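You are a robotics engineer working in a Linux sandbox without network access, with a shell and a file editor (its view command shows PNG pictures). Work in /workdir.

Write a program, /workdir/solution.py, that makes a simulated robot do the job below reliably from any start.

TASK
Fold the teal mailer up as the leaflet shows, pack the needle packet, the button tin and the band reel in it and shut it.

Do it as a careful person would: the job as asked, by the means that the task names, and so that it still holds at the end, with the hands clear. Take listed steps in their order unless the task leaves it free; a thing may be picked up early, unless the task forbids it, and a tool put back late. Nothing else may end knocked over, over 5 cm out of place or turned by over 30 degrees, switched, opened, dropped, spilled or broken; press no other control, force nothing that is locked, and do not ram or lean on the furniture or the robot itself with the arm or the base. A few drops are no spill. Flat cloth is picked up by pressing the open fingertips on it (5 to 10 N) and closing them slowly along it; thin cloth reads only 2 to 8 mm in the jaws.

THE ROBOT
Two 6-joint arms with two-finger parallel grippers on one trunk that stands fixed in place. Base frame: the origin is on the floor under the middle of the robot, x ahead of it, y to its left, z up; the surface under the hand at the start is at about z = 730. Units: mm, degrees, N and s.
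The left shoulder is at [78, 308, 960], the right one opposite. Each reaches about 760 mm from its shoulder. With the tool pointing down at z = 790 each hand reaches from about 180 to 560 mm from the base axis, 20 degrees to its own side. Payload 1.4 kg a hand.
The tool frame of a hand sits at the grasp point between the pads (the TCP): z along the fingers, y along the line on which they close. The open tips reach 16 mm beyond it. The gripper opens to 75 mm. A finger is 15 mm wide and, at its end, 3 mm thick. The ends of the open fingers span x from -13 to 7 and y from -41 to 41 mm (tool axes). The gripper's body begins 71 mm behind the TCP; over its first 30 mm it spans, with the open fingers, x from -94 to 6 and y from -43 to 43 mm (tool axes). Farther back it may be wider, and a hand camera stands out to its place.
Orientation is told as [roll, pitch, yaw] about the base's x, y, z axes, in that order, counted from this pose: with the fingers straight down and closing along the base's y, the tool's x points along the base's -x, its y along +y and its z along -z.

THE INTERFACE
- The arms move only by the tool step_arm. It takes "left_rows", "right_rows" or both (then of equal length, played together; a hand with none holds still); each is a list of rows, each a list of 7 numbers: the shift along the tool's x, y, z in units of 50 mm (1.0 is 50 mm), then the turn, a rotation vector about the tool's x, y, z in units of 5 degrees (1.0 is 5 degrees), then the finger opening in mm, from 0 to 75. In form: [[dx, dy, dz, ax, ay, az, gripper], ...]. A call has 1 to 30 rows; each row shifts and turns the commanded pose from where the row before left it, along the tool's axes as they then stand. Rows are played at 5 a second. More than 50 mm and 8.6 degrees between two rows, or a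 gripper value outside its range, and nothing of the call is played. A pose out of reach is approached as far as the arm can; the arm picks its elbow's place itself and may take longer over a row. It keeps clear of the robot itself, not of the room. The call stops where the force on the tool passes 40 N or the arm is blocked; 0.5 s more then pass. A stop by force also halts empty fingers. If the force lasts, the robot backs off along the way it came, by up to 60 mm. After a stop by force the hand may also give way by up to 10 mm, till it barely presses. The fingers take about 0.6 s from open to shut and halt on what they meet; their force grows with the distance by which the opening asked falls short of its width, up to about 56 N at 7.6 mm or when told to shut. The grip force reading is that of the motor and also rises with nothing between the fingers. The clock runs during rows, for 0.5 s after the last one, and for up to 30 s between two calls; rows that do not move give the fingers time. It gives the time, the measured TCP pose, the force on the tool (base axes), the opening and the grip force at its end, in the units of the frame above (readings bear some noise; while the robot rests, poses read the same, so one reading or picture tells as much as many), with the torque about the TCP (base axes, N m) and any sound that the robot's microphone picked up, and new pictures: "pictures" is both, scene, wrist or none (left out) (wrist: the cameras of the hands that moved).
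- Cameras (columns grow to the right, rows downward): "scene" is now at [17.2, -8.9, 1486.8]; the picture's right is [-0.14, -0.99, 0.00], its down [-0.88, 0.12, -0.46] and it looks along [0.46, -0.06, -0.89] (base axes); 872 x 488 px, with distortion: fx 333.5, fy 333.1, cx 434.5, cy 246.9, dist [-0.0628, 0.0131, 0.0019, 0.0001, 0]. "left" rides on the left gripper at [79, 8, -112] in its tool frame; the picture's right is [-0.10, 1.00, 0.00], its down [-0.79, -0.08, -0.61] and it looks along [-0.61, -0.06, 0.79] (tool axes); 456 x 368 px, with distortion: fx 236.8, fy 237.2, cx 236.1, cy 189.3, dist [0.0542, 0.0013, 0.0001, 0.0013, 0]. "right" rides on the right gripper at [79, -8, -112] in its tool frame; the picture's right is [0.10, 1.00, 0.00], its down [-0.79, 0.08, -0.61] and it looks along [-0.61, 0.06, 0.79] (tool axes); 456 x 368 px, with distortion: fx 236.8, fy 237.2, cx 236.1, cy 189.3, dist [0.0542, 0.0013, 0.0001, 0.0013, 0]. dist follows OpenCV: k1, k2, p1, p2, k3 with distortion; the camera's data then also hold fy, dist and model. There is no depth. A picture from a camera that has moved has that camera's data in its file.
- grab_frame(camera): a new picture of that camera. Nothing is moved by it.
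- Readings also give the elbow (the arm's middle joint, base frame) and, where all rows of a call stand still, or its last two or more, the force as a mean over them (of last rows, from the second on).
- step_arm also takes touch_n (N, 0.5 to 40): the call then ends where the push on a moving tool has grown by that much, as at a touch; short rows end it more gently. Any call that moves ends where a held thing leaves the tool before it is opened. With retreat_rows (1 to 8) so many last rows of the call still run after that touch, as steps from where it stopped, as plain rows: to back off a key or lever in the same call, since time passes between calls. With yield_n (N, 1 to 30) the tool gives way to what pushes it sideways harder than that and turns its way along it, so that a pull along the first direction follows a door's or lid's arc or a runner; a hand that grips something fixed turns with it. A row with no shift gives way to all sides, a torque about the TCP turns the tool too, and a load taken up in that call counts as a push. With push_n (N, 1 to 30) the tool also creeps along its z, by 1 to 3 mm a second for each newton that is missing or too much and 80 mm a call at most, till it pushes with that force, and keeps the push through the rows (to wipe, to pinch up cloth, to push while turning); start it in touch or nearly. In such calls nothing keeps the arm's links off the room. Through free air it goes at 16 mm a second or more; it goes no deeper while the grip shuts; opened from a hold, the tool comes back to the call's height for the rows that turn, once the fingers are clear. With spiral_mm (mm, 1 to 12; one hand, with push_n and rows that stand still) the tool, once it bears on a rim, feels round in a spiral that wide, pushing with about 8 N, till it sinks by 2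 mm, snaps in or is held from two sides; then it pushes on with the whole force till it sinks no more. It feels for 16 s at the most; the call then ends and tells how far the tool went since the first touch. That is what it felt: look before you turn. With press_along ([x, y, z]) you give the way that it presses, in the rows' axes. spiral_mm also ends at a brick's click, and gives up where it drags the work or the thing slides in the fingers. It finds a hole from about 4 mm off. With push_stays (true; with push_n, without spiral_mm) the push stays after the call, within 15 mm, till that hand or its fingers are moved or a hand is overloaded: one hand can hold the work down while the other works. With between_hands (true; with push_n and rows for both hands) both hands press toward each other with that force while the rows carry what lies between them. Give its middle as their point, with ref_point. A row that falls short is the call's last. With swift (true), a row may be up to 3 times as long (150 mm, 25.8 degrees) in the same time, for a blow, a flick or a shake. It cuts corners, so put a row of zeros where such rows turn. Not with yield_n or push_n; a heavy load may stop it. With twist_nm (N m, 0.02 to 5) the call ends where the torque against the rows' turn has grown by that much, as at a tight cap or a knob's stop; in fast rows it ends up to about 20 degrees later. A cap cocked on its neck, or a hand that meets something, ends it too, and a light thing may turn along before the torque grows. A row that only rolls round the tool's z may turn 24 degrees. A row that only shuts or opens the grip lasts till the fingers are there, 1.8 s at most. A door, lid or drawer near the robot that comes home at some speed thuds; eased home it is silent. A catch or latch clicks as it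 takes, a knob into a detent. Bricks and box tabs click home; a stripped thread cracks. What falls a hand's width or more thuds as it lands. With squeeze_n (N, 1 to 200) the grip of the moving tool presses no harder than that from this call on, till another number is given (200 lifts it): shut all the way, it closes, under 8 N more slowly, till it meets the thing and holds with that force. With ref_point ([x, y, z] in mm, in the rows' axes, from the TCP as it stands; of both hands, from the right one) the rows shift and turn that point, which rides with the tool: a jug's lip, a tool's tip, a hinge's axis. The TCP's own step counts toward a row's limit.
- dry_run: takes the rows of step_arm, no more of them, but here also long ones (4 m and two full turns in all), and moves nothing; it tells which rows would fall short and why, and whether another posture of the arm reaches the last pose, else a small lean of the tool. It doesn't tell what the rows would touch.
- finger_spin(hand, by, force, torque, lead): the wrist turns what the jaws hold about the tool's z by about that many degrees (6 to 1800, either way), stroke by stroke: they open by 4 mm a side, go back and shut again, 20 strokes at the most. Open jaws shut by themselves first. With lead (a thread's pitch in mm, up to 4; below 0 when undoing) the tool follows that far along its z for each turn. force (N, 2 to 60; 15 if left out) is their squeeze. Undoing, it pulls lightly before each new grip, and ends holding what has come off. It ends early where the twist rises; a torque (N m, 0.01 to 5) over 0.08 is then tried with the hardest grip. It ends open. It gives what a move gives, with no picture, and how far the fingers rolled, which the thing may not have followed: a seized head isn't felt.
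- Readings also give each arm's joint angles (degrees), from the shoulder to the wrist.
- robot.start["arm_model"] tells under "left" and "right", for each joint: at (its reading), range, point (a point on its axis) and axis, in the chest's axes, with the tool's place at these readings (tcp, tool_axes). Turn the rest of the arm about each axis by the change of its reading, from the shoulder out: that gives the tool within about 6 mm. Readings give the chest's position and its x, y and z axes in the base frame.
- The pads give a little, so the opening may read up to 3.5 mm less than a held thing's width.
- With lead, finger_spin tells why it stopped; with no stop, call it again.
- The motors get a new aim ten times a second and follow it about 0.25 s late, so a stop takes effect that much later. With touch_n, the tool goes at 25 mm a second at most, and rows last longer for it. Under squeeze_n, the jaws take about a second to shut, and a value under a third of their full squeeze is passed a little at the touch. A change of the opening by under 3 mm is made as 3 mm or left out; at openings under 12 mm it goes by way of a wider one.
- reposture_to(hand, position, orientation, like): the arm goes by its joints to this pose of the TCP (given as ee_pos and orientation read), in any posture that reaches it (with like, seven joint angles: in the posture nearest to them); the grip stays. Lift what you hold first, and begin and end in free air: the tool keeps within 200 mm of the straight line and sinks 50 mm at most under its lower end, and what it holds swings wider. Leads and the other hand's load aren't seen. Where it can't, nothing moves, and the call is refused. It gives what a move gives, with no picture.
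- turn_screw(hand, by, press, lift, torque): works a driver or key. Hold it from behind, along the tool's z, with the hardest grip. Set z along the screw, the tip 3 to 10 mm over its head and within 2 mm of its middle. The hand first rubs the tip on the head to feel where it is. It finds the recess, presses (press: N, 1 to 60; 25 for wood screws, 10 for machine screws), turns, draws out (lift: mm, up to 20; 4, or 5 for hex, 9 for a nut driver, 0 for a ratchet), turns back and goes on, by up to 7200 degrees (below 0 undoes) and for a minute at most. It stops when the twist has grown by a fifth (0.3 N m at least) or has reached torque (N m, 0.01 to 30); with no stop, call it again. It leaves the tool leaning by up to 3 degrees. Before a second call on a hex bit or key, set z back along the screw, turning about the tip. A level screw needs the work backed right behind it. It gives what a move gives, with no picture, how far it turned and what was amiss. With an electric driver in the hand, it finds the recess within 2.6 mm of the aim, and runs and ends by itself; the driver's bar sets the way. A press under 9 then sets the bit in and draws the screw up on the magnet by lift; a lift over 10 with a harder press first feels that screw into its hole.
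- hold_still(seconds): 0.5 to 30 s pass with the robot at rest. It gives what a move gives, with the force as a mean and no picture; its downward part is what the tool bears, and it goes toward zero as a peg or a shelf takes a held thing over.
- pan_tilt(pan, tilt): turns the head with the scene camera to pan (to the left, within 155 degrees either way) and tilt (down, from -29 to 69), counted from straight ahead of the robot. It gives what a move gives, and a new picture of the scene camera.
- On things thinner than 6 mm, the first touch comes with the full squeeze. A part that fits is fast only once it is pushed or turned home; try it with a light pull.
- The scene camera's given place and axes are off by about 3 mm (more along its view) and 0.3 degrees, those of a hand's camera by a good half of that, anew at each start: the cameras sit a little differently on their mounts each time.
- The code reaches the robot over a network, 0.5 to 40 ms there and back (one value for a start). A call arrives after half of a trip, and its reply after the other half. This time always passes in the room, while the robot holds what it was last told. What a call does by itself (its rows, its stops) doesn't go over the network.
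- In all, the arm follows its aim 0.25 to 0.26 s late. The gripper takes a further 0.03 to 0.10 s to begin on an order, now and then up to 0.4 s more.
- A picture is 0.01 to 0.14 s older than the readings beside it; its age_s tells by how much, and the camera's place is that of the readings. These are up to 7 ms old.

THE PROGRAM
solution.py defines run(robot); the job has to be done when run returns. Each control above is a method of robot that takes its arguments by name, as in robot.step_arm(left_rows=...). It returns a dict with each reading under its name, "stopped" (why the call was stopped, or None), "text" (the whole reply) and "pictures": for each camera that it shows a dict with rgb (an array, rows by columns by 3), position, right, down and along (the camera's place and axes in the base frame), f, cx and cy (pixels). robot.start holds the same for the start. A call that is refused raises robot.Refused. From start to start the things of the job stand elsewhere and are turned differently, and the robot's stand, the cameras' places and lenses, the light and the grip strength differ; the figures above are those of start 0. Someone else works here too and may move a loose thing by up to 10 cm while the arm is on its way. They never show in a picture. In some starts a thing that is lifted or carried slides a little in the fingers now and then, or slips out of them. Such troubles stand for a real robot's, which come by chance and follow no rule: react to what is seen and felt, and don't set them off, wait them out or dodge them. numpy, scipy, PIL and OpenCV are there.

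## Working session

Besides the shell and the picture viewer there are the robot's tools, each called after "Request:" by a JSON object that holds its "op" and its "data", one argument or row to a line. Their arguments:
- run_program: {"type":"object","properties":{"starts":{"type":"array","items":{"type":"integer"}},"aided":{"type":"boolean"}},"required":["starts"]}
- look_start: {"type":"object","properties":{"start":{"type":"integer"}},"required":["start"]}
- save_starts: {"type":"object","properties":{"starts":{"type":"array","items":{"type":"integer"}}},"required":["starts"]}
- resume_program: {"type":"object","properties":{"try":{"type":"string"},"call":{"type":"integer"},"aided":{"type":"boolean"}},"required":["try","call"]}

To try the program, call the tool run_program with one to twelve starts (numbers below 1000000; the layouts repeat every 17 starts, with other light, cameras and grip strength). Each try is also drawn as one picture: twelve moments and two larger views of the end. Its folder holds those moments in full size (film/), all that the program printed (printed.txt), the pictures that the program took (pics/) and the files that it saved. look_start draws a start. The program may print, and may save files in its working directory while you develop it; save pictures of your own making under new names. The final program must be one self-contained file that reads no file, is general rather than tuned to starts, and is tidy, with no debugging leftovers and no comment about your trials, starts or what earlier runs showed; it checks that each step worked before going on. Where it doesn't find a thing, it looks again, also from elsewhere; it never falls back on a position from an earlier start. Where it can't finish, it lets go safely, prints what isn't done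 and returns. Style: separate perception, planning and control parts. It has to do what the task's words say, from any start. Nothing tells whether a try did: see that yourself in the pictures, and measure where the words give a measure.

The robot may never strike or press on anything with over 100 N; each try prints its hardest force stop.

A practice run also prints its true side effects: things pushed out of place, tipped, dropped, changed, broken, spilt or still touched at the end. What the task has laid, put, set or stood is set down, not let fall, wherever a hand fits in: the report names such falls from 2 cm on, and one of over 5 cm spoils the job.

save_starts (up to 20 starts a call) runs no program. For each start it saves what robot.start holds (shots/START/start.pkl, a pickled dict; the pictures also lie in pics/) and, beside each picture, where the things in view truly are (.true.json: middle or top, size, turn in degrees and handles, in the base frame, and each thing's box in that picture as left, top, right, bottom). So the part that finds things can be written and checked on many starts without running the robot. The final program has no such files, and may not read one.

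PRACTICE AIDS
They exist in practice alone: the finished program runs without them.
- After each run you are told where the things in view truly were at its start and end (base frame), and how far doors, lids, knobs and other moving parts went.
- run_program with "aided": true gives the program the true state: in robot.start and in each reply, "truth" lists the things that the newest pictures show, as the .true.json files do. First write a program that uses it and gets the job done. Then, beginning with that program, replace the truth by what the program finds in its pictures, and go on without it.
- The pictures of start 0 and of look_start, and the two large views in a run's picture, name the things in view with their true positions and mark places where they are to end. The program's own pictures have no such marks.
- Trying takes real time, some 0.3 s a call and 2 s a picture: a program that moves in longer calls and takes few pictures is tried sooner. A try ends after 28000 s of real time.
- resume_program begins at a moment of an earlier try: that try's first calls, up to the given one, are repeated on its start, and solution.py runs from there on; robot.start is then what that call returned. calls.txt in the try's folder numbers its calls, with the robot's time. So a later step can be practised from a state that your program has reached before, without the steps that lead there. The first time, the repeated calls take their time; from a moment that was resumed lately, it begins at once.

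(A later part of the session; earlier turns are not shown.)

```bash
cd /workdir && ls && wc -l src/*.py final.py && cat solution.py | head -80
```

```text
__pycache__
dev
final.py
pics
runs
shots
solution.py
src
start0
   243 src/a_geometry.py
   319 src/b_perception.py
   127 src/b_things.py
    96 src/b_zcal.py
   223 src/c_control.py
   209 src/d_planning.py
   543 src/e_skills.py
    99 src/f_things.py
   272 src/g_job.py
  2131 final.py
  4262 total
import sys; sys.path.insert(0,'/workdir/dev')
from harness import *
run=runner(10,99,prev='069_start3',tries=2)
```

```bash
cd /workdir && cat src/g_job.py
```

```text
# ------------------------------------------------------------------------------ the job

class Job:
    """The stages of the job.  Each one looks at what is there and may be begun again after a failure."""

    def __init__(self, rig):
        self.rig = rig
        self.sightings, self.blanks = [], []
        self.things, self.packed = [], []
        self.foot, self.lead = 900.0, RIGHT

    def stages(self):
        return [("find the mailer and calibrate the arms", self.survey),
                ("put the blank in place", self.place_blank),
                ("fold the back wall up", self.back_wall),
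                ("fold the front wall up", self.front_wall),
                *[(f"fold the {NAME[side]} {wall} ear in", functools.partial(self.ear, side, wall))
                  for wall in ("front", "back") for side in SIDES],
                *[(f"roll the {NAME[side]} side wall over", functools.partial(self.side_wall, side)) for side in SIDES],
                ("pack the needle packet, the button tin and the band reel", self.pack),
                ("fold the tuck flap", self.tuck),
                *[(f"fold the {NAME[side]} wing", functools.partial(self.wing, side)) for side in SIDES],
                ("shut the lid", self.shut)]

    def find_blank(self):
        for pan in (0, 25, -25):
            self.rig.turn_head(pan)
            view = self.rig.view()
            blank = search_mailer(view, Mailer(x=400.0), range(-180, 180, 6), 300)
            blank = fit_mailer([view], blank, {"x": 20, "y": 20, "yaw": 10})[0]
            if agreement([view], blank)[1] > 0.6:
                self.rig.turn_head(0)
                self.rig.mailer, self.foot = blank, leaflet_foot(view, blank)
                self.rig.work_pose = Mailer(x=float(np.clip(self.foot - 225, 378, 412)), yaw=-90.0)
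                return
        raise Failed("the flat mailer is nowhere to be seen")

    def survey(self):
        go_home(self.rig)
        self.find_blank()
        self.calibrate(8)

    def calibrate(self, count):
        """Show the flat blank to all three cameras and work out how the arms and cameras truly stand."""
        rig, number = self.rig, len(self.blanks)
        views = [rig.view()]
        for side in SIDES:
            for flight in survey_poses(rig, side, self.foot, count, number):
                rig.fly(side, *flight, PAUSE, frame=ROOM)
                views.append(rig.view(side))
            go_home(rig, side)
        require(look(rig) < 4, "the mailer was moved while the arms were calibrated")
        sightings = [(number, view, *seen) for view in views for seen in [sight_blank(view, rig.mailer)] if seen]
        cameras = collections.Counter(view.shot.camera for _, view, *_ in sightings)
        require(cameras[HEAD] and min(cameras[LEFT], cameras[RIGHT]) >= count / 2, "too few pictures show the blank well")
        self.sightings += sightings
        calibration, self.blanks = rig.calibration.refined(self.sightings, self.blanks + [rig.mailer])
        rig.calibrate(calibration)
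        rig.mailer = self.blanks[-1]

    def find_things(self):
        """Look for the things that are not packed yet; where one is missing, look from elsewhere."""
        rig, found = self.rig, []
        wanted = collections.Counter(disc=2, packet=1) - collections.Counter(thing.kind for thing in self.packed)
        grid = np.meshgrid(np.arange(150.0, 760, 2), np.arange(-620.0, 520, 2), indexing="ij")

        def note(view):
            for thing in filter(None, [*find_discs(view, grid), find_packet(view, grid)]):
                known = [other.place for other in found] + [rig.mailer.world(other.place) for other in self.packed]
                if (all(norm(thing.place - place) > 30 for place in known)
                        and sum(other.kind == thing.kind for other in found) < wanted[thing.kind]):
                    found.append(thing)
            return len(found) == sum(wanted.values())

        complete = note(rig.view())
        for side, (ahead, heading) in itertools.product(SIDES, ((330, 40), (430, 0), (300, -50))):
            if not complete:
                rig.fly(side, To(at(side, 310, ahead, 150), aim(side, heading, 5)), PAUSE, frame=ROOM)
                complete = note(rig.view(side)) or note(rig.view())
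                go_home(rig, side)
        require(complete, "not all of the things are to be seen")
        self.things = found

    def clear_floor(self, polygons):
        """Park the things that lie on this part of the table."""
        floor = Floor(polygons)
        go_home(self.rig)
        self.find_things()
        for index, thing in enumerate(self.things):
            if floor.room(thing.place) < thing.radius + 3:
                self.things[index] = park(self.rig, thing, self.things[:index] + self.things[index + 1:], floor) or thing
                go_home(self.rig)

    def place_blank(self):
        """Clear the table and slide the blank to where one hand can get under its lid."""
        rig = self.rig
        go_home(rig)
        look(rig)
        self.lead = RIGHT if wrap(rig.mailer.yaw + 90) < 0 else LEFT
        goal = self.first_place()
        self.clear_floor(swept(rig.mailer, goal) + WORK_ZONE)
        for _ in range(8):
            look(rig)
            if apart(rig.mailer, goal) < 14:
                break
            steps = (between(rig.mailer, goal, min(1, most / apart(rig.mailer, goal))) for most in (150, 90, 50))
            step, plan = next(((step, plan) for step in steps for plan in [plan_drag(rig, step, self.foot)] if plan),
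                              (None, None))
            require(plan, "the hands cannot reach the blank to slide it")
            drag(rig, step, plan)
        require(apart(rig.mailer, goal) < 25, "the blank does not follow the fingers")
        self.clear_floor(WORK_ZONE)
        if len(self.blanks) < 2:
            look(rig)
            self.calibrate(6)

    def first_place(self):
        return Mailer(x=float(np.clip(self.foot - 285, 312, 338)), y=-5.0 * self.lead, yaw=-90.0 - 30 * self.lead)

    def back_wall(self):
        rig, side = self.rig, self.lead
        look(rig, wall_angles("back"))
        if rig.mailer["back"] < 13:
            if apart(rig.mailer, self.first_place()) > 25:
                self.place_blank()
            start_back_wall(rig, side)
            require(rig.mailer["back"] > 13, "the back crease did not take")
        for until in (148, 151):
            if rig.mailer["back"] < 83:
                finish_back_wall(rig, side, until)
        require(rig.mailer["back"] > 81, "the back wall does not stay upright")

    def front_wall(self):
        rig = self.rig
        look(rig, "back", "lid", wall_angles("front"))
        for until in (146, 149, 152):
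            if rig.mailer["front"] < 85:
                raise_front_wall(rig, self.lead, Mailer(x=437.0, yaw=-90.0), until)
        require(rig.mailer["front"] > 83, "the front wall does not stay upright")

    def put_box_in_place(self):
        rig = self.rig
        if apart(rig.mailer, rig.work_pose) > 30:
            side, front = RIGHT if rig.mailer["y"] < 0 else LEFT, rig.mailer["front"]
            let_go_of_card(rig, side, 36, hold_front_wall(rig, side))
            expect(rig, {"front": front})
            stand_by(rig)

    def fold_till(self, done, creases, hold, fold, strengths):
        """While one hand holds the mailer, fold with the other, more strongly each time; tells whether it is seen done."""
        rig, (side, grip) = self.rig, hold
        inspect(rig, *creases)
        for strength in strengths:
            if done():
                break
            if grip is not hold_front_wall:
                self.put_box_in_place()
            way_out = grip(rig, side)
            fold(rig, -side, strength)
            let_go_of_card(rig, side, 42, way_out)
            inspect(rig, *creases)
        return done()

    def ear(self, side, wall):
        name = part(side, wall + " ear")
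        grip = hold_front_wall if wall == "front" else functools.partial(hold_lid, back=86)
        require(self.fold_till(lambda: self.rig.mailer[name] > 79, ("back", "front", angles(name, -45, 110)), (-side, grip),
                               lambda rig, side, until: fold_ear(rig, side, wall, until), (143, 149, 155)),
                f"the {name} does not stay in")

    def side_wall(self, side):
        """A side wall that is latched stays upright, and its two tabs have clicked."""
        rig, name, clicks = self.rig, part(side, "outer"), self.rig.clicks
        self.fold_till(lambda: rig.mailer[name] > 80 and rig.clicks >= clicks + 2, ("back", "front", flap_angles(side)),
                       (-side, functools.partial(hold_lid, back=90)), lambda rig, side, _: roll_flap(rig, side), range(2))
        require(rig.mailer[name] > 80, f"the {NAME[side]} side wall does not latch")
        expect(rig, flap_folds(side, *LATCHED))

    def take_stock(self):
        """Find the things that were not known to be packed, and note those of them that lie in the box."""
        rig = self.rig
        go_home(rig)
        look(rig)
        self.find_things()
        inside = [(np.abs(rig.mailer.local(thing.place)[:2]) < [85, 53]).all() for thing in self.things]
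        self.packed += [Thing(thing.kind, rig.mailer.local(thing.place), thing.yaw - rig.mailer.yaw)
                        for thing in itertools.compress(self.things, inside)]
        self.things = [thing for thing, packed in zip(self.things, inside) if not packed]

    def pack(self):
        """Pack the packet, then the discs."""
        rig = self.rig
        for _ in range(8):
            self.take_stock()
            if not self.things:
                return
            self.put_box_in_place()
            thing, *others = sorted(self.things, key=lambda thing: thing.kind != "packet")
            taken = [np.sign(other.place[0]) for other in self.packed if other.kind == "disc"]
            plan = plan_packing(rig, thing, others, [side for side in SIDES if side not in taken])
            if plan:
                pack(rig, thing, others, plan)
            else:
                require(park(rig, thing, others, Floor(BOX_ZONE)), f"the {thing.kind} is out of reach")
        raise Failed("not all of the things are in the box")

    def tuck(self):
        require(self.fold_till(lambda: self.rig.mailer["tuck"] > 48, ("lid", angles("tuck", -10, 100)),
                               (LEFT, functools.partial(hold_lid, back=90, x=60, y=165, tilt=70)), fold_tuck, (108, 116)),
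                "the tuck flap does not stay folded")

    def wing(self, side):
        name = part(side, "wing")
        require(self.fold_till(lambda: self.rig.mailer[name] > 89, ("lid", "tuck", angles(name, -15, 110)),
                               (-side, functools.partial(hold_tuck, force=5)), fold_wing, (155, 161, 166)),
                f"the {name} does not stay square")

    def shut(self):
        rig = self.rig
        scan = [{"lid": lid, "tuck": tuck} for lid in np.arange(-7, 92, 3.5) for tuck in ((62, 75) if lid < 65 else (70, 90))]
        inspect(rig, scan)
        for _ in range(3):
            if rig.mailer["lid"] < 87:
                self.put_box_in_place()
                shut_lid(rig, LEFT)
                inspect(rig, scan)
        require(rig.mailer["lid"] > 85, "the lid does not stay shut")
        go_home(rig)


def withdraw(rig):
    """Let go, and take both hands away from the work."""
    rig.move({side: [To(force=NO_FORCE)] for side in SIDES})
    for side, arm in rig.arms.items():
        if arm.opening < 1 and arm.gap > 25:
            put_back(rig, side)
    rig.move({side: [To(opening=min(75, arm.gap + 25) if arm.opening < arm.gap + 1 else arm.opening), PAUSE, PAUSE]
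              for side, arm in rig.arms.items()}, squeeze_n=200)
    for side in SIDES:
        tip, axes = rig.tip(side, goal=True, frame=ROOM)
        for way_out in (-axes[:, 2] * 70 + Z * 20, -axes[:, 2] * 40 + Z * 20, Z * 60):
            try:
                rig.go(side, To(tip + way_out * (tip[2] < 215)), frame=ROOM)
                break
            except Failed:
                continue
    go_home(rig)


def attempt(rig, stage, tries=4):
    """Run a stage; after a failure take the hands away and begin it again."""
    for left in reversed(range(tries)):
        try:
            return stage()
        except Failed as trouble:
            print(f"{trouble}; {'trying again' if left else 'giving up'}")
            withdraw(rig)
    raise Failed("no try is left")


def run(robot):
    job = Job(Rig(robot))
    stages = job.stages()
    for number, (_, stage) in enumerate(stages):
        try:
            attempt(job.rig, stage)
        except (Failed, robot.Refused) as trouble:
            print(f"Stopped: {trouble}. Not done: " + "; ".join(name for name, _ in stages[number:]))
            return
    print("The mailer is folded, packed and shut.")
```

```bash
cd /workdir && cat src/e_skills.py
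```

```text
# ------------------------------------------------------------------------------- skills

def look(rig, *creases, cameras=(HEAD,)):
    """Find the mailer anew; gives how far it lay from where it was believed.

    The creases that are given by name are fitted too, and those given by a scan are sought through it.
    """
    views = [rig.view(camera) for camera in cameras]
    before = rig.mailer
    seen = locate_mailer(views, before, [crease for crease in creases if isinstance(crease, str)],
                         [crease for crease in creases if not isinstance(crease, str)])
    count, share = agreement(views, seen)
    if count < 25 or share < 0.35:
        raise Failed("the mailer is not seen well enough")
    rig.mailer = seen
    return apart(before, seen)


def expect(rig, changes):
    rig.mailer = rig.mailer.but(changes)


def require(condition, trouble):
    if not condition:
        raise Failed(trouble)


def lower_finger(axes):
    return -int(np.sign(axes[2, 1]))


def go_home(rig, *sides):
    rig.move({side: [home(side)] for side in sides or SIDES}, frame=ROOM, step=35.0, by_joints=True)


def approach(rig, side, way, *creases, finger=0):
    """Fly to a waypoint by the mailer (`way` gives it), and follow if the mailer has been moved meanwhile."""
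    for _ in range(3):
        rig.fly(side, way(), finger=finger)
        moved = look(rig, *creases)
        require(moved < 45, "the mailer has been moved")
        if moved < 8:
            return


def press_down(rig, side, spot, axes, opening, force):
    """Hold the flat card down with the fingertips."""
    approach(rig, side, lambda: To(spot + Z * 50, axes, opening, NO_FORCE))
    rig.go(side, To(spot + Z * 10, axes), To(spot + Z * 2), To(force=-Z * force), step=12.0)


def lift_off(rig, side, height=50):
    rig.go(side, To(force=NO_FORCE), To(rig.tip(side, goal=True)[0] + Z * height))


def shut_on_card(rig, side):
    rig.go(side, To(opening=0))
    require(0.3 < rig.arms[side].gap < 7, f"the {NAME[side]} hand did not get hold of the card")


def let_go_of_card(rig, side, opening, way_out):
    """Ease the push, open, and back off by `way_out`."""
    tip, _ = rig.tip(side, goal=True)
    rig.go(side, To(force=NO_FORCE))
    rig.go(side, To(opening=opening), PAUSE, PAUSE, To(tip + way_out))


def drag(rig, goal, plan):
    """Slide the flat blank over the table under one fingertip of each hand."""
    start, press = rig.mailer, 6.0
    poses = [between(start, goal, 1.04 * share) for share in np.linspace(0, 1, 2 + int(apart(start, goal) / 12))]
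    tracks = {side: [ROOM.local(pose.world(point)) for pose in poses] for side, (point, _) in plan.items()}
    rig.move({side: [To(tracks[side][0] + Z * 50, plan[side][1], 0)] for side in plan},
             frame=ROOM, step=35.0, by_joints=True)
    if look(rig) > 15:
        return
    rig.move({side: [To(track[0] + Z * 8), To(track[0] + Z), To(force=-Z * press)] for side, track in tracks.items()},
             frame=ROOM, step=12.0)
    pulls = {side: (track[-1] - track[0]) / max(10.0, norm(track[-1] - track[0])) * 0.45 * (press + 2)
             for side, track in tracks.items()}
    rig.move({side: [To(force=pulls[side] - Z * press), *[To(spot + Z) for spot in track[1:]], To(force=-Z * press)]
              for side, track in tracks.items()}, frame=ROOM, step=30.0)
    rig.move({side: [To(force=NO_FORCE), To(track[-1] + Z * 50)] for side, track in tracks.items()}, frame=ROOM)
    rig.mailer = goal


def lid_track(side, angle):
    """The lower finger under the side edge of the lid, with the back wall at this angle."""
    tip = on({"back": angle}, "back", side * np.interp(angle, [0, 16, 60], [66, 60, 55]),
             np.interp(angle, [90, 140], [230, 224]), np.interp(angle, [0, 16, 60, 90], [3, 6, 5, 2]))
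    axes = aim(side, np.interp(angle, [45, 90], [90, 120]), np.interp(angle, [0, 15, 45, 100, 143], [45, 55, 58, 55, 40]),
               np.interp(angle, [0, 45, 100, 143], [90, 55, 40, 55]))
    return To(tip, axes, np.interp(angle, [0, 45, 90], [75, 65, 60]), NO_FORCE)


def swing_lid(rig, side, *stations):
    rig.go(side, *[lid_track(side, angle) for angle in stations], finger=lower_finger(lid_track(side, 0).axes), step=25.0)


def work_under_edge(rig, side, edge):
    """Press a fingertip against the card's cut edge, raise it by friction and rock the tip in under it."""
    inward = at(side, -1, 0, 0)

    def axes(tilt, pitch, yaw):
        R = aim(side, 90, tilt, 90)
        return rot(np.cross(R[:, 0], inward) * yaw) @ rot(np.cross(R[:, 0], -Z) * pitch) @ R

    finger = lower_finger(axes(12, 0, 0))
    rig.fly(side, To(edge - inward * 12 + Z * 40, axes(12, 0, -8), 75), finger=finger)
    look(rig, cameras=(HEAD, side))
    for step, *path in (
            (8, To(edge - inward * 10 + Z * 8), To(edge - inward * 10, force=-Z)),
            (4, To(edge - inward, force=inward - Z), To(force=3.5 * inward - Z)),
            (2, To(force=3.5 * inward), To(edge - inward + Z * 7)),
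            (20, To(axes=axes(12, 22, -8)), To(axes=axes(12, 22, 12)), To(axes=axes(35, 22, 12))),
            (4, To(edge + inward * 8 + Z * 7, axes(45, 10, 5), force=2 * inward))):
        rig.go(side, *path, finger=finger, step=step)


def start_back_wall(rig, side):
    """Get under the flat lid and bend the back crease so far that the lid stays off the table."""
    rig.fly(side, To(at(side, 110, 230, 100), aim(side, 70, 15, 70), 75))
    press_down(rig, -side, at(-side, 10, 5, 3), aim(-side, 80, 35), 70, 22)
    work_under_edge(rig, side, at(side, 76.5, 234, 0))
    swing_lid(rig, side, 4, 8, 12, 16)
    look(rig, angles("back", 0, 25))
    require(rig.mailer["back"] > 6, "the finger did not get under the lid")
    swing_lid(rig, side, 25, 35, 45, 55, 55, 45, 35, 25, 14)
    lift_off(rig, -side, 30)
    rig.go(-side, To(at(-side, 172, 0, 50), aim(-side, 70, 38)))
    rig.go(side, To(lid_track(side, 14).tip + at(side, 60, 0, 0)), finger=lower_finger(lid_track(side, 0).axes))
    look(rig, angles("back", 0, 50))


def press_wall_over(rig, side, wall, x, finger, until):
    """Press a wall that leans far inward down by force till it is at this angle, and give its crease time."""
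    outward = 1 if wall == "back" else -1
    push = unit([0, -0.35 * outward, -1])

    def way(angle, force):
        return To(on({wall: angle}, wall, x, outward * 104, 3), force=push * force)

    rig.go(side, way(141, 5), finger=finger, trim=0)
    for force in (10, 13, 16, 19, 22, 25, 26):
        rig.go(side, way(until + 0.5, force), finger=finger, trim=0)
        _, y, z = rig.tip(side, finger)[0]
        if np.degrees(np.arctan2(z - HALF_CARD, outward * y - 54)) > until:
            break
    rig.go(side, way(until - 1.5, 5), finger=finger, trim=0)
    rig.wait(8)


def finish_back_wall(rig, side, until):
    """Swing the lid over the base, then press the back wall itself so far that it springs back to upright."""
    finger = lower_finger(lid_track(side, 0).axes)
    if rig.mailer["back"] < 70:
        entry = lid_track(side, max(12, rig.mailer["back"] - 13))
        rig.fly(side, entry._replace(tip=entry.tip + at(side, 60, 0, 0)), finger=finger)
    press_down(rig, -side, at(-side, 178, 0, 3), aim(-side, 80, 45), 72, 20)
    if rig.mailer["back"] < 70:
        swing_lid(rig, side, *np.arange(max(12, rig.mailer["back"] - 13), 131, 10), 140)
        rig.wait(5)
        swing_lid(rig, side, 130, 120, 110, 100, 90, 76)
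        rig.go(side, To(lid_track(side, 76).tip + at(side, 100, 0, 0)), finger=finger)
        look(rig, "lid", angles("back", 0, 100))
        require(rig.mailer["back"] > 66, "the back wall did not come up")

    def behind(angle, out=4, x=-20):
        return on({"back": angle}, "back", side * x, 106, out)

    def sweep(force, *stations, **options):
        rig.go(side, *[To(behind(a), force=(behind(a, 0) - behind(a, 1)) * force) for a in stations], step=25.0, **options)

    rig.fly(side, To(behind(70, 25, 160) + Z * 50, aim(side, 135, 67, 70), 0))
    rig.go(side, To(behind(70, 25, 100)), To(behind(70, 15)), step=25.0)
    sweep(1.5, 75, 85, 95)
    sweep(2.5, 105, 115, trim=0.6)
    sweep(3, 125, 135, trim=0.6)
    press_wall_over(rig, side, "back", side * -20, 0, until)
    sweep(0, 135, 120, 105, 90, 75)
    rig.go(side, To(behind(70, 25, 100)), To(behind(70, 25, 160) + Z * 50), step=25.0)
    lift_off(rig, -side)
    look(rig, "lid", wall_angles("back"))


def take_by_tuck(rig, side):
    """Pinch the side edge of the upright tuck flap; gives the waypoint of that hold."""
    def hold(back):
        return To(on({"back": back}, "back", side * 56, 238), rot(X * (back - 90)) @ aim(side, 90, 75))

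    def lean():
        return rig.mailer["back"] + 0.66 * rig.mailer["lid"]

    approach(rig, side, lambda: To(hold(lean()).tip + at(side, 70, 0, 20), hold(lean()).axes, 70, NO_FORCE), "back", "lid")
    rig.go(side, hold(lean()), step=25.0)
    shut_on_card(rig, side)
    rig.go(side, hold(79))
    expect(rig, {"back": 79})
    return hold(79)


def slide_held(rig, side, goal, lift):
    """Slide the mailer, which this hand holds, to the goal."""
    start, (tip, axes) = rig.mailer, rig.tip(side, goal=True)
    poses = [between(start, goal, share) for share in np.linspace(0, 1, 2 + int(apart(start, goal) / 14))]
    rig.go(side, *[To(start.local(pose.world(tip)) + Z * lift, start.axes.T @ pose.axes @ axes) for pose in poses], step=25.0)
    rig.mailer = poses[-1]


def front_axes(side, tilt):
    return aim(side, 0, tilt, -90) @ rot(Y * -20)


def raise_front_wall(rig, side, goal, until):
    """This hand puts the mailer in place and holds it; the other gets under the front wall and folds it over."""
    folder, finger = -side, lower_finger(front_axes(-side, 45))

    def sweep(x, force, *stations, **options):
        rig.go(folder, *[To(on({"front": a}, "front", folder * x, -np.interp(a, [20, 50], [99, 104]),
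                               np.interp(a, [0, 20, 60], [3, 8, 3])),
                            front_axes(folder, np.interp(a, [0, 20, 90, 140], [45, 46, 45, 35])),
                            np.interp(a, [0, 60, 140], [75, 70, 40]), rot(X * -a) @ Z * force) for a in stations],
               finger=finger, step=25.0, **options)

    rig.fly(folder, To(at(folder, 190, -40, 110), aim(folder, 60, 30), 75))
    flat, back = rig.mailer["front"] < 25, rig.mailer["back"]
    if flat or apart(rig.mailer, goal) > 25:
        take_by_tuck(rig, side)
        slide_held(rig, side, goal, 1)
        look(rig, "back")
        tip, axes = rig.tip(side, goal=True)
        if flat:
            rig.fly(folder, To(at(folder, 120, -120, 90), aim(folder, 30, 25, -40)),
                    To(at(folder, 52, -140, 40), front_axes(folder, 45)), finger=finger)
            rig.go(side, To(tip + Z * 50, rot(X * -7) @ axes))
            rig.go(folder, To(at(folder, 52, -138, 10)), To(at(folder, 50, -104, 10)), finger=finger, step=10.0)
            rig.move({side: [To(tip + Z * 25), To(tip, axes)],
                      folder: [To(at(folder, 50, -100, 9)), To(at(folder, 50, -98, 8))]}, {folder: finger}, step=10.0)
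        rig.go(side, To(opening=70), PAUSE, To(tip + at(side, 40, 0, 0), rot(X * -3) @ aim(side, 90, 66)))
        expect(rig, {"back": back})
    rig.go(side, To(at(side, 150, 35, 170), aim(side, 85, 55)), To(at(side, 150, 0, 120), aim(side, 85, 48), 54))
    if flat:
        rig.go(side, To(at(side, 35, 0, 53), aim(side, 84, 45)), step=35.0)
        rig.go(side, To(at(side, 35, 0, 13)), To(at(side, 35, 0, 5)), To(force=-Z * 22), step=12.0)
        look(rig, "back", angles("front", 0, 20))
        sweep(50, 4, 20)
        for angle in (35, 50, 65, 80, 92):
            sweep(50, 4, angle - 7, angle, trim=0.6)
        sweep(50, 1, 80, 65, 50)
        sweep(50, 0, 35)
        lift_off(rig, side, 30)
        look(rig, "back", angles("front", 0, 70))
        require(rig.mailer["front"] > 20, "the finger did not get under the front wall")
    else:
        rig.fly(folder, To(at(folder, 120, -120, 90), aim(folder, 30, 25, -40)),
                To(at(folder, 52, -150, 50), front_axes(folder, 45)), finger=finger)
    rig.go(side, To(at(side, 175, 0, 53), aim(side, 72, 37), 72), step=35.0)
    press_down(rig, side, at(side, 175, 0, 3), aim(side, 72, 37), 72, 22)
    sweep(-35, 0, rig.mailer["front"] - 14)
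    sweep(-35, 1.5, *[a for a in (35, 50, 65, 80) if a > rig.mailer["front"]], 86)
    for angle in (92, 107, 122, 137):
        sweep(-35, 3.5, angle - 6, angle, trim=0.6)
    press_wall_over(rig, folder, "front", folder * -30, finger, until)
    sweep(-35, 1, 130, 110, 90)
    sweep(-35, 0, 70)
    rig.go(folder, To(at(folder, -20, -110, 90)), To(at(folder, 120, -100, 120), aim(folder, 45, 30, 30)),
           To(at(folder, 200, -60, 130)), step=30.0)
    lift_off(rig, side, 70)
    look(rig, "back", wall_angles("front"))


def stand_by(rig, *sides):
    """Hands beside the mailer, out of the head camera's way and with their own cameras on it."""
    rig.move({side: [To(at(side, 250, -25, 135), aim(side, 75, 42), 75, NO_FORCE)] for side in sides or SIDES},
             step=35.0, by_joints=True)


def inspect(rig, *creases):
    stand_by(rig)
    look(rig, *creases, cameras=(HEAD, LEFT, RIGHT))


def hold_front_wall(rig, side):
    """Pinch the front wall, slide the mailer to its working place and press it down there."""
    spot, axes = at(side, 35, -55, 26), aim(side, 90, 32)
    approach(rig, side, lambda: To(spot + at(side, 35, -3, 70), axes, 40))
    rig.go(side, To(spot - Y * 2), step=15.0)
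    shut_on_card(rig, side)
    if apart(rig.mailer, rig.work_pose) > 12:
        slide_held(rig, side, rig.work_pose, 2)
    rig.go(side, To(spot, axes, force=-Z * 8))
    expect(rig, {"front": 90})
    look(rig, "back")
    return at(side, 35, -3, 70)


def hold_lid(rig, side, back, x=48, y=192, tilt=60):
    """Pinch the upright lid through its wing, set the back wall to this angle and press the mailer down."""
    def way(angle):
        return To(on({"back": angle}, "back", side * x, y), rot(X * (angle - 90)) @ aim(side, 90, tilt))

    def before():
        tip, axes = way(rig.mailer["back"] + 0.5 * rig.mailer["lid"])[:2]
        return To(tip - axes[:, 2] * (163 - x), axes, 75)

    approach(rig, side, before, "back")
    rig.go(side, way(rig.mailer["back"] + 0.5 * rig.mailer["lid"]))
    shut_on_card(rig, side)
    rig.go(side, way(back), To(force=-Z * 8), step=10.0)
    expect(rig, {"back": back + 1, "lid": 0})
    look(rig, "back")
    return -way(back).axes[:, 2] * (163 - x)


EAR_AIMS = {"front": [(45, 45, 120), (45, 40, 120), (75, 30, 150), (105, 35, 180)],
            "back": [(105, 45, 120), (85, 45, 120), (75, 48, 120), (72, 52, 120)]}


def fold_ear(rig, side, wall, until):
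    """Push an ear so far into the box that it springs back to stand along the side."""
    name, end = part(side, wall + " ear"), 1 if wall == "back" else -1

    def way(angle, force=0.0):
        folds = {**rig.mailer.folds, name: angle}
        tip, inside = (on(folds, name, side * 127, end * np.interp(angle, [60, 143], [86, 77]), out) for out in (5, 4))
        axes = aim(side, *[np.interp(angle, [-10, 45, 90, 143], column) for column in zip(*EAR_AIMS[wall])])
        return To(tip, axes, 0, (inside - tip) * force)

    start = rig.mailer[name] - 15
    entry = way(start)
    rig.fly(side, To(at(side, 190, entry.tip[1], 80), way(45).axes, 0))
    rig.go(side, To(entry.tip + at(side, 35, 0, 0)), entry)
    for index, angle in enumerate(np.linspace(start, until, 1 + int((until - start) / 21))[1:]):
        rig.go(side, way(angle - 10, 1.5), way(angle, 1.5), trim=0.6 if index else None)
    rig.wait(8)
    level = way(until).tip[2]
    rig.go(side, *[way(angle)._replace(tip=np.r_[way(angle).tip[:2], level]) for angle in (125, 105, 85, 70)],
           To(way(70).tip + at(side, 40, 0, 0)), To(way(70).tip + at(side, 80, -10, 35)))
    expect(rig, {name: 85})


def flap_axes(side, roll):
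    return aim(side, 0, np.interp(roll, [0, 30, 90, 150], [10, 12, 28, 35]), 0,
               np.interp(roll, [0, 45, 90, 130, 180, 210], [50, 52, 42, 25, 8, 0]))


def flap_way(side, roll):
    """The inner finger on a side flap that is rolled up this far; the other finger stays outside the wall."""
    folds = flap_folds(side, *np.clip(roll - np.array([0, 90, 180]), 0, 90))
    x, out = np.interp(roll, [35, 83, 190, 240], [205, 178, 178, 200]), np.interp(roll, [20, 60, 90], [10, 4, 3])
    tip, inside = (on(folds, part(side, "inner"), side * x, -5, out - deeper) for deeper in (0, 1))
    return To(tip, flap_axes(side, roll), np.clip(100 - side * tip[0], 0, 75) * (roll > 100),
              (inside - tip) * np.interp(roll, [30, 85, 110, 180, 190, 240], [0.5, 1.5, 5, 6, 7, 3]))


def get_under_flap(rig, side):
    """The holding hand tips the mailer so that this hand's fingers can go under the flat side flap."""
    tip, axes = rig.tip(-side, goal=True)
    pivot = at(-side, 93, 0, 0)

    def tipped(share):
        turn = rot(Y * -side * 12 * share)
        return To(pivot + turn @ (tip - pivot) + Z * 12 * share, turn @ axes, force=NO_FORCE)

    rig.fly(side, To(at(side, 235, -5, 80), flap_axes(side, 0), 0))
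    rig.go(side, To(at(side, 255, -5, 45)))
    rig.go(-side, *map(tipped, (0, 0.25, 0.5, 0.75, 1)))
    rig.go(side, To(at(side, 245, -5, 20)), To(at(side, 203, -5, 16)))
    rig.move({-side: [tipped(0.66), tipped(0.33), tipped(0), To(force=-Z * 10)],
              side: [To(at(side, 202, -5, 26)), To(at(side, 200, -5, 36)), To(flap_way(side, 25).tip)]})


def catch_flap(rig, side):
    """Straddle a side flap that was rolled and has sprung back, and stand its outer wall up."""
    name = part(side, "outer")

    def way(angle, force):
        tip, inside = (on({name: angle}, name, side * 133, -5, out) for out in (3, 2))
        return To(tip, aim(side, 0, np.interp(angle, [45, 90], [12, 28]), 0, np.interp(angle, [45, 90], [55, 35])),
                  75, (inside - tip) * force)

    entry = way(max(25, rig.mailer[name] - 15), 0)
    rig.fly(side, entry._replace(tip=entry.tip + at(side, 60, 0, 20)), finger=-side)
    rig.go(side, To(entry.tip + at(side, 30, 0, 0)), entry, way(60, 2), way(75, 3), way(90, 4),
           To(axes=flap_axes(side, 230), opening=50), finger=-side)


def roll_flap(rig, side):
    """Raise a side flap, roll it over the ears and latch it."""
    outer, top = rig.mailer[part(side, "outer")], rig.mailer[part(side, "top")]
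    stretches = [(83, 90), (105, 120, 135), (150, 165, 180), (190, 200), (210, 220), (230, 240)]
    if outer > 80:
        rig.fly(side, To(at(side, 110, -45, 110), flap_axes(side, 270), 36))
        rig.go(side, To(at(side, 89.5, -35, 95)), To(at(side, 89.5, -12, 40)))
        stretches = []
    elif top > 30:
        catch_flap(rig, side)
        stretches = stretches[-1:]
    else:
        if outer < 25:
            get_under_flap(rig, side)
        else:
            entry = flap_way(side, outer - 12)
            rig.fly(side, To(entry.tip + at(side, 70, 0, 0), entry.axes, 0))
            rig.go(side, entry)
        rig.go(side, *[flap_way(side, roll) for roll in (45, 55, 65, 75)], finger=side)
    for stretch in stretches:
        rig.go(side, *[flap_way(side, roll) for roll in stretch], finger=side, trim=0.5)
    latch_flap(rig, side)


def latch_flap(rig, side):
    """Squeeze the double wall and push it down till both its tabs click into the base."""
    def way(opening, height, force=0):
        return To(at(side, 94.5 - opening / 2, -5, height), flap_axes(side, 270), opening, -Z * force)

    clicks = rig.clicks
    rig.go(side, way(36, 16, 3), way(36, 15), step=8.0)
    closing = [way(opening, 15 + 0.8 * (36 - opening)) for opening in range(33, 11, -3)]
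    for _ in range(4):
        rig.go(side, *closing, way(9, 38), PAUSE, PAUSE, PAUSE)
        rig.go(side, way(9, 22, 8), PAUSE, step=4.0)
        rig.go(side, way(9, rig.tip(side)[0][2]))
        if rig.clicks >= clicks + 2:
            expect(rig, flap_folds(side, *LATCHED))
            break
        closing = [way(15, 20), way(15, 30)]
    rig.go(side, To(opening=36), PAUSE, To(at(side, 89.5, -35, 95)))


def tuck_grip(rig, side, angle):
    folds = {**rig.mailer.folds, "tuck": angle}
    return To(on(folds, "tuck", side * 50, 248), rot(X * (angle + rig.mailer["lid"])) @ aim(side, 90, 68))


def hold_tuck(rig, side, force):
    """Pinch the side edge of the tuck flap and press down."""
    def before():
        tip, axes = tuck_grip(rig, side, rig.mailer["tuck"])[:2]
        return To(tip - axes[:, 2] * 70, axes, 50)

    approach(rig, side, before, "lid", "tuck")
    rig.go(side, tuck_grip(rig, side, rig.mailer["tuck"]))
    shut_on_card(rig, side)
    rig.go(side, To(force=-Z * force))
    return -rig.tip(side, goal=True)[1][:, 2] * 75


def fold_tuck(rig, side, until):
    """Turn the tuck flap over in a pinch as far as the wrist goes, then press it on with the upper finger."""
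    def way(angle, force):
        tip, inside = (on({**rig.mailer.folds, "tuck": angle}, "tuck", side * 52, 262, out) for out in (3, 2))
        return To(tip, opening=40, force=(inside - tip) * force)

    hold_tuck(rig, side, 0)
    rig.go(side, *[tuck_grip(rig, side, angle) for angle in np.linspace(rig.mailer["tuck"], 66, 5)[1:]])
    upper = -lower_finger(tuck_grip(rig, side, 66).axes)
    rig.go(side, way(68, 3), PAUSE, PAUSE, finger=upper)
    for angle in (82, 96, until):
        rig.go(side, way(angle - 7, 4), way(angle, 4), finger=upper, trim=0.6)
    rig.wait(8)
    tip, axes = way(45, 0).tip, rig.tip(side, goal=True)[1]
    rig.go(side, way(85, 0), way(65, 0), way(45, 0), To(tip - axes[:, 2] * 80), finger=upper)
    expect(rig, {"tuck": 62})


WING_AIMS = [(95, 57, 120), (78, 57, 120), (62, 58, 120), (60, 60, 120), (60, 63, 120)]


def fold_wing(rig, side, until):
    """Push a wing of the lid so far in that it springs back to square, with the force that it proves to take."""
    name = part(side, "wing")

    def way(angle, force=0.0):
        tip, inside = (on({**rig.mailer.folds, name: angle}, name, side * 121, 166, out) for out in (5, 4))
        axes = aim(side, *[np.interp(angle, [-10, 45, 90, 125, 155], column) for column in zip(*WING_AIMS)])
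        return To(tip, rot(X * rig.mailer["lid"]) @ axes, 0, (inside - tip) * force)

    angle, force = rig.mailer[name] - 5, 2.0
    entry = way(angle - 15)
    rig.fly(side, entry._replace(tip=entry.tip + at(side, 55, 0, 10)))
    rig.go(side, entry)
    arc = {a: way(a).tip for a in np.arange(-40, 180, 0.5)}
    for _ in range(16):
        ahead = min(angle + 22, until)
        rig.go(side, way((angle + ahead) / 2, force), way(ahead, force))
        tip = rig.tip(side)[0]
        angle = min(arc, key=lambda a: norm(arc[a] - tip))
        force = np.clip(rig.push(side) @ way(angle, 1).force, 0, 8)
        if angle > until - 2:
            break
    rig.wait(8)
    rig.go(side, *map(way, (130, 110, 90, 70)), To(way(70).tip + at(side, 60, 0, 10)))
    expect(rig, {name: 90})


def shut_lid(rig, side):
    """Straddle the lid's front corner, squeeze the tuck flap in, lower it behind the front wall and press the lid home.

    The other hand backs the box meanwhile.
    """
    def axes(turn, tilt=30):
        return rot(X * turn) @ aim(side, 90, tilt)

    def corner(lid, tuck, reach):
        folds = {**rig.mailer.folds, "lid": lid, "tuck": tuck}
        return on(folds, "tuck", -side * 15, 221.5 + reach, 1.5), on(folds, "lid", -side * 15, 221.5 - reach, 1.5)

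    def on_tuck(lid, tuck, reach, turn, force):
        return To(corner(lid, tuck, reach)[0], axes(turn, np.interp(lid, [0, 50], [42, 30])), 75, force)

    def astride(lid, tuck, reach, force):
        near, far = corner(lid, tuck, reach)
        _, y, z = far - near
        return on_tuck(lid, tuck, reach, np.degrees(np.arctan2(z, y)), force)._replace(opening=min(75, norm(far - near)))

    def on_lid(lid, reach, turn, opening, force):
        return To(corner(lid, 90, reach)[1], axes(turn), opening, force)

    rear = int(np.sign(axes(0)[1, 1]))
    lid, tuck = rig.mailer["lid"], rig.mailer["tuck"]
    first = on_tuck(lid, tuck, np.interp(lid, [10, 40], [16, 30]), -8, NO_FORCE)
    approach(rig, side, lambda: first._replace(tip=first.tip + at(side, 40, 0, 55)), finger=-rear)
    rig.go(side, To(first.tip + Z * 25), To(first.tip + Z * 3), finger=-rear)
    if lid < 30:
        rig.go(side, *[on_tuck(*way) for way in ((10, 68, 16, -8, (0, -1, -3)), (22, 68, 18, -10, (0, -0.7, -3)),
                                                 (34, 70, 24, -14, (0, 0, -3))) if way[0] > lid], finger=-rear)
    rig.fly(-side, To(at(-side, 150, 30, 90), aim(-side, 90, 50, 70), 0), To(at(-side, 125, 72, 55), aim(-side, 101, 48, 100)))
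    rig.go(-side, To(at(-side, 25, 72, 42)), To(at(-side, 25, 59, 48)))
    for lid, tuck, reach in ((42, 72, 38), (46, 85, 42), (48, 100, 43), (50, 115, 43), (57, 115, 42), (64, 113, 41)):
        push = np.interp(tuck, [70, 115], [0.3, 3.3])
        rig.move({side: [astride(lid, tuck, reach, (0, push, -2.8)), PAUSE], -side: [To(force=-Y * 0.6 * push)]},
                 {side: -rear}, trim=0.6)
    rig.go(-side, To(at(-side, 25, 75, 45), force=NO_FORCE), To(at(-side, 135, 80, 55)))
    rig.go(side, on_lid(60, 52, 33, 47, -Z * 2), on_lid(68, 50, 36, 47, -Z * 2), finger=rear, trim=0.6)
    rig.go(side, on_lid(70, 48, 12, 47, -Z * 3), finger=rear, trim=0)
    rig.go(side, on_lid(76, 45, 0, 60, -Z * 4), on_lid(82, 40, -8, 60, -Z * 5), on_lid(90, 35, -12, 60, -Z * 10), PAUSE, finger=rear)
    rig.wait(8)
    lift_off(rig, side, 60)
    rig.fly(-side, To(at(-side, 180, 40, 100), aim(-side, 90, 50, 70)))
    expect(rig, {"lid": 90, "tuck": 88})
```

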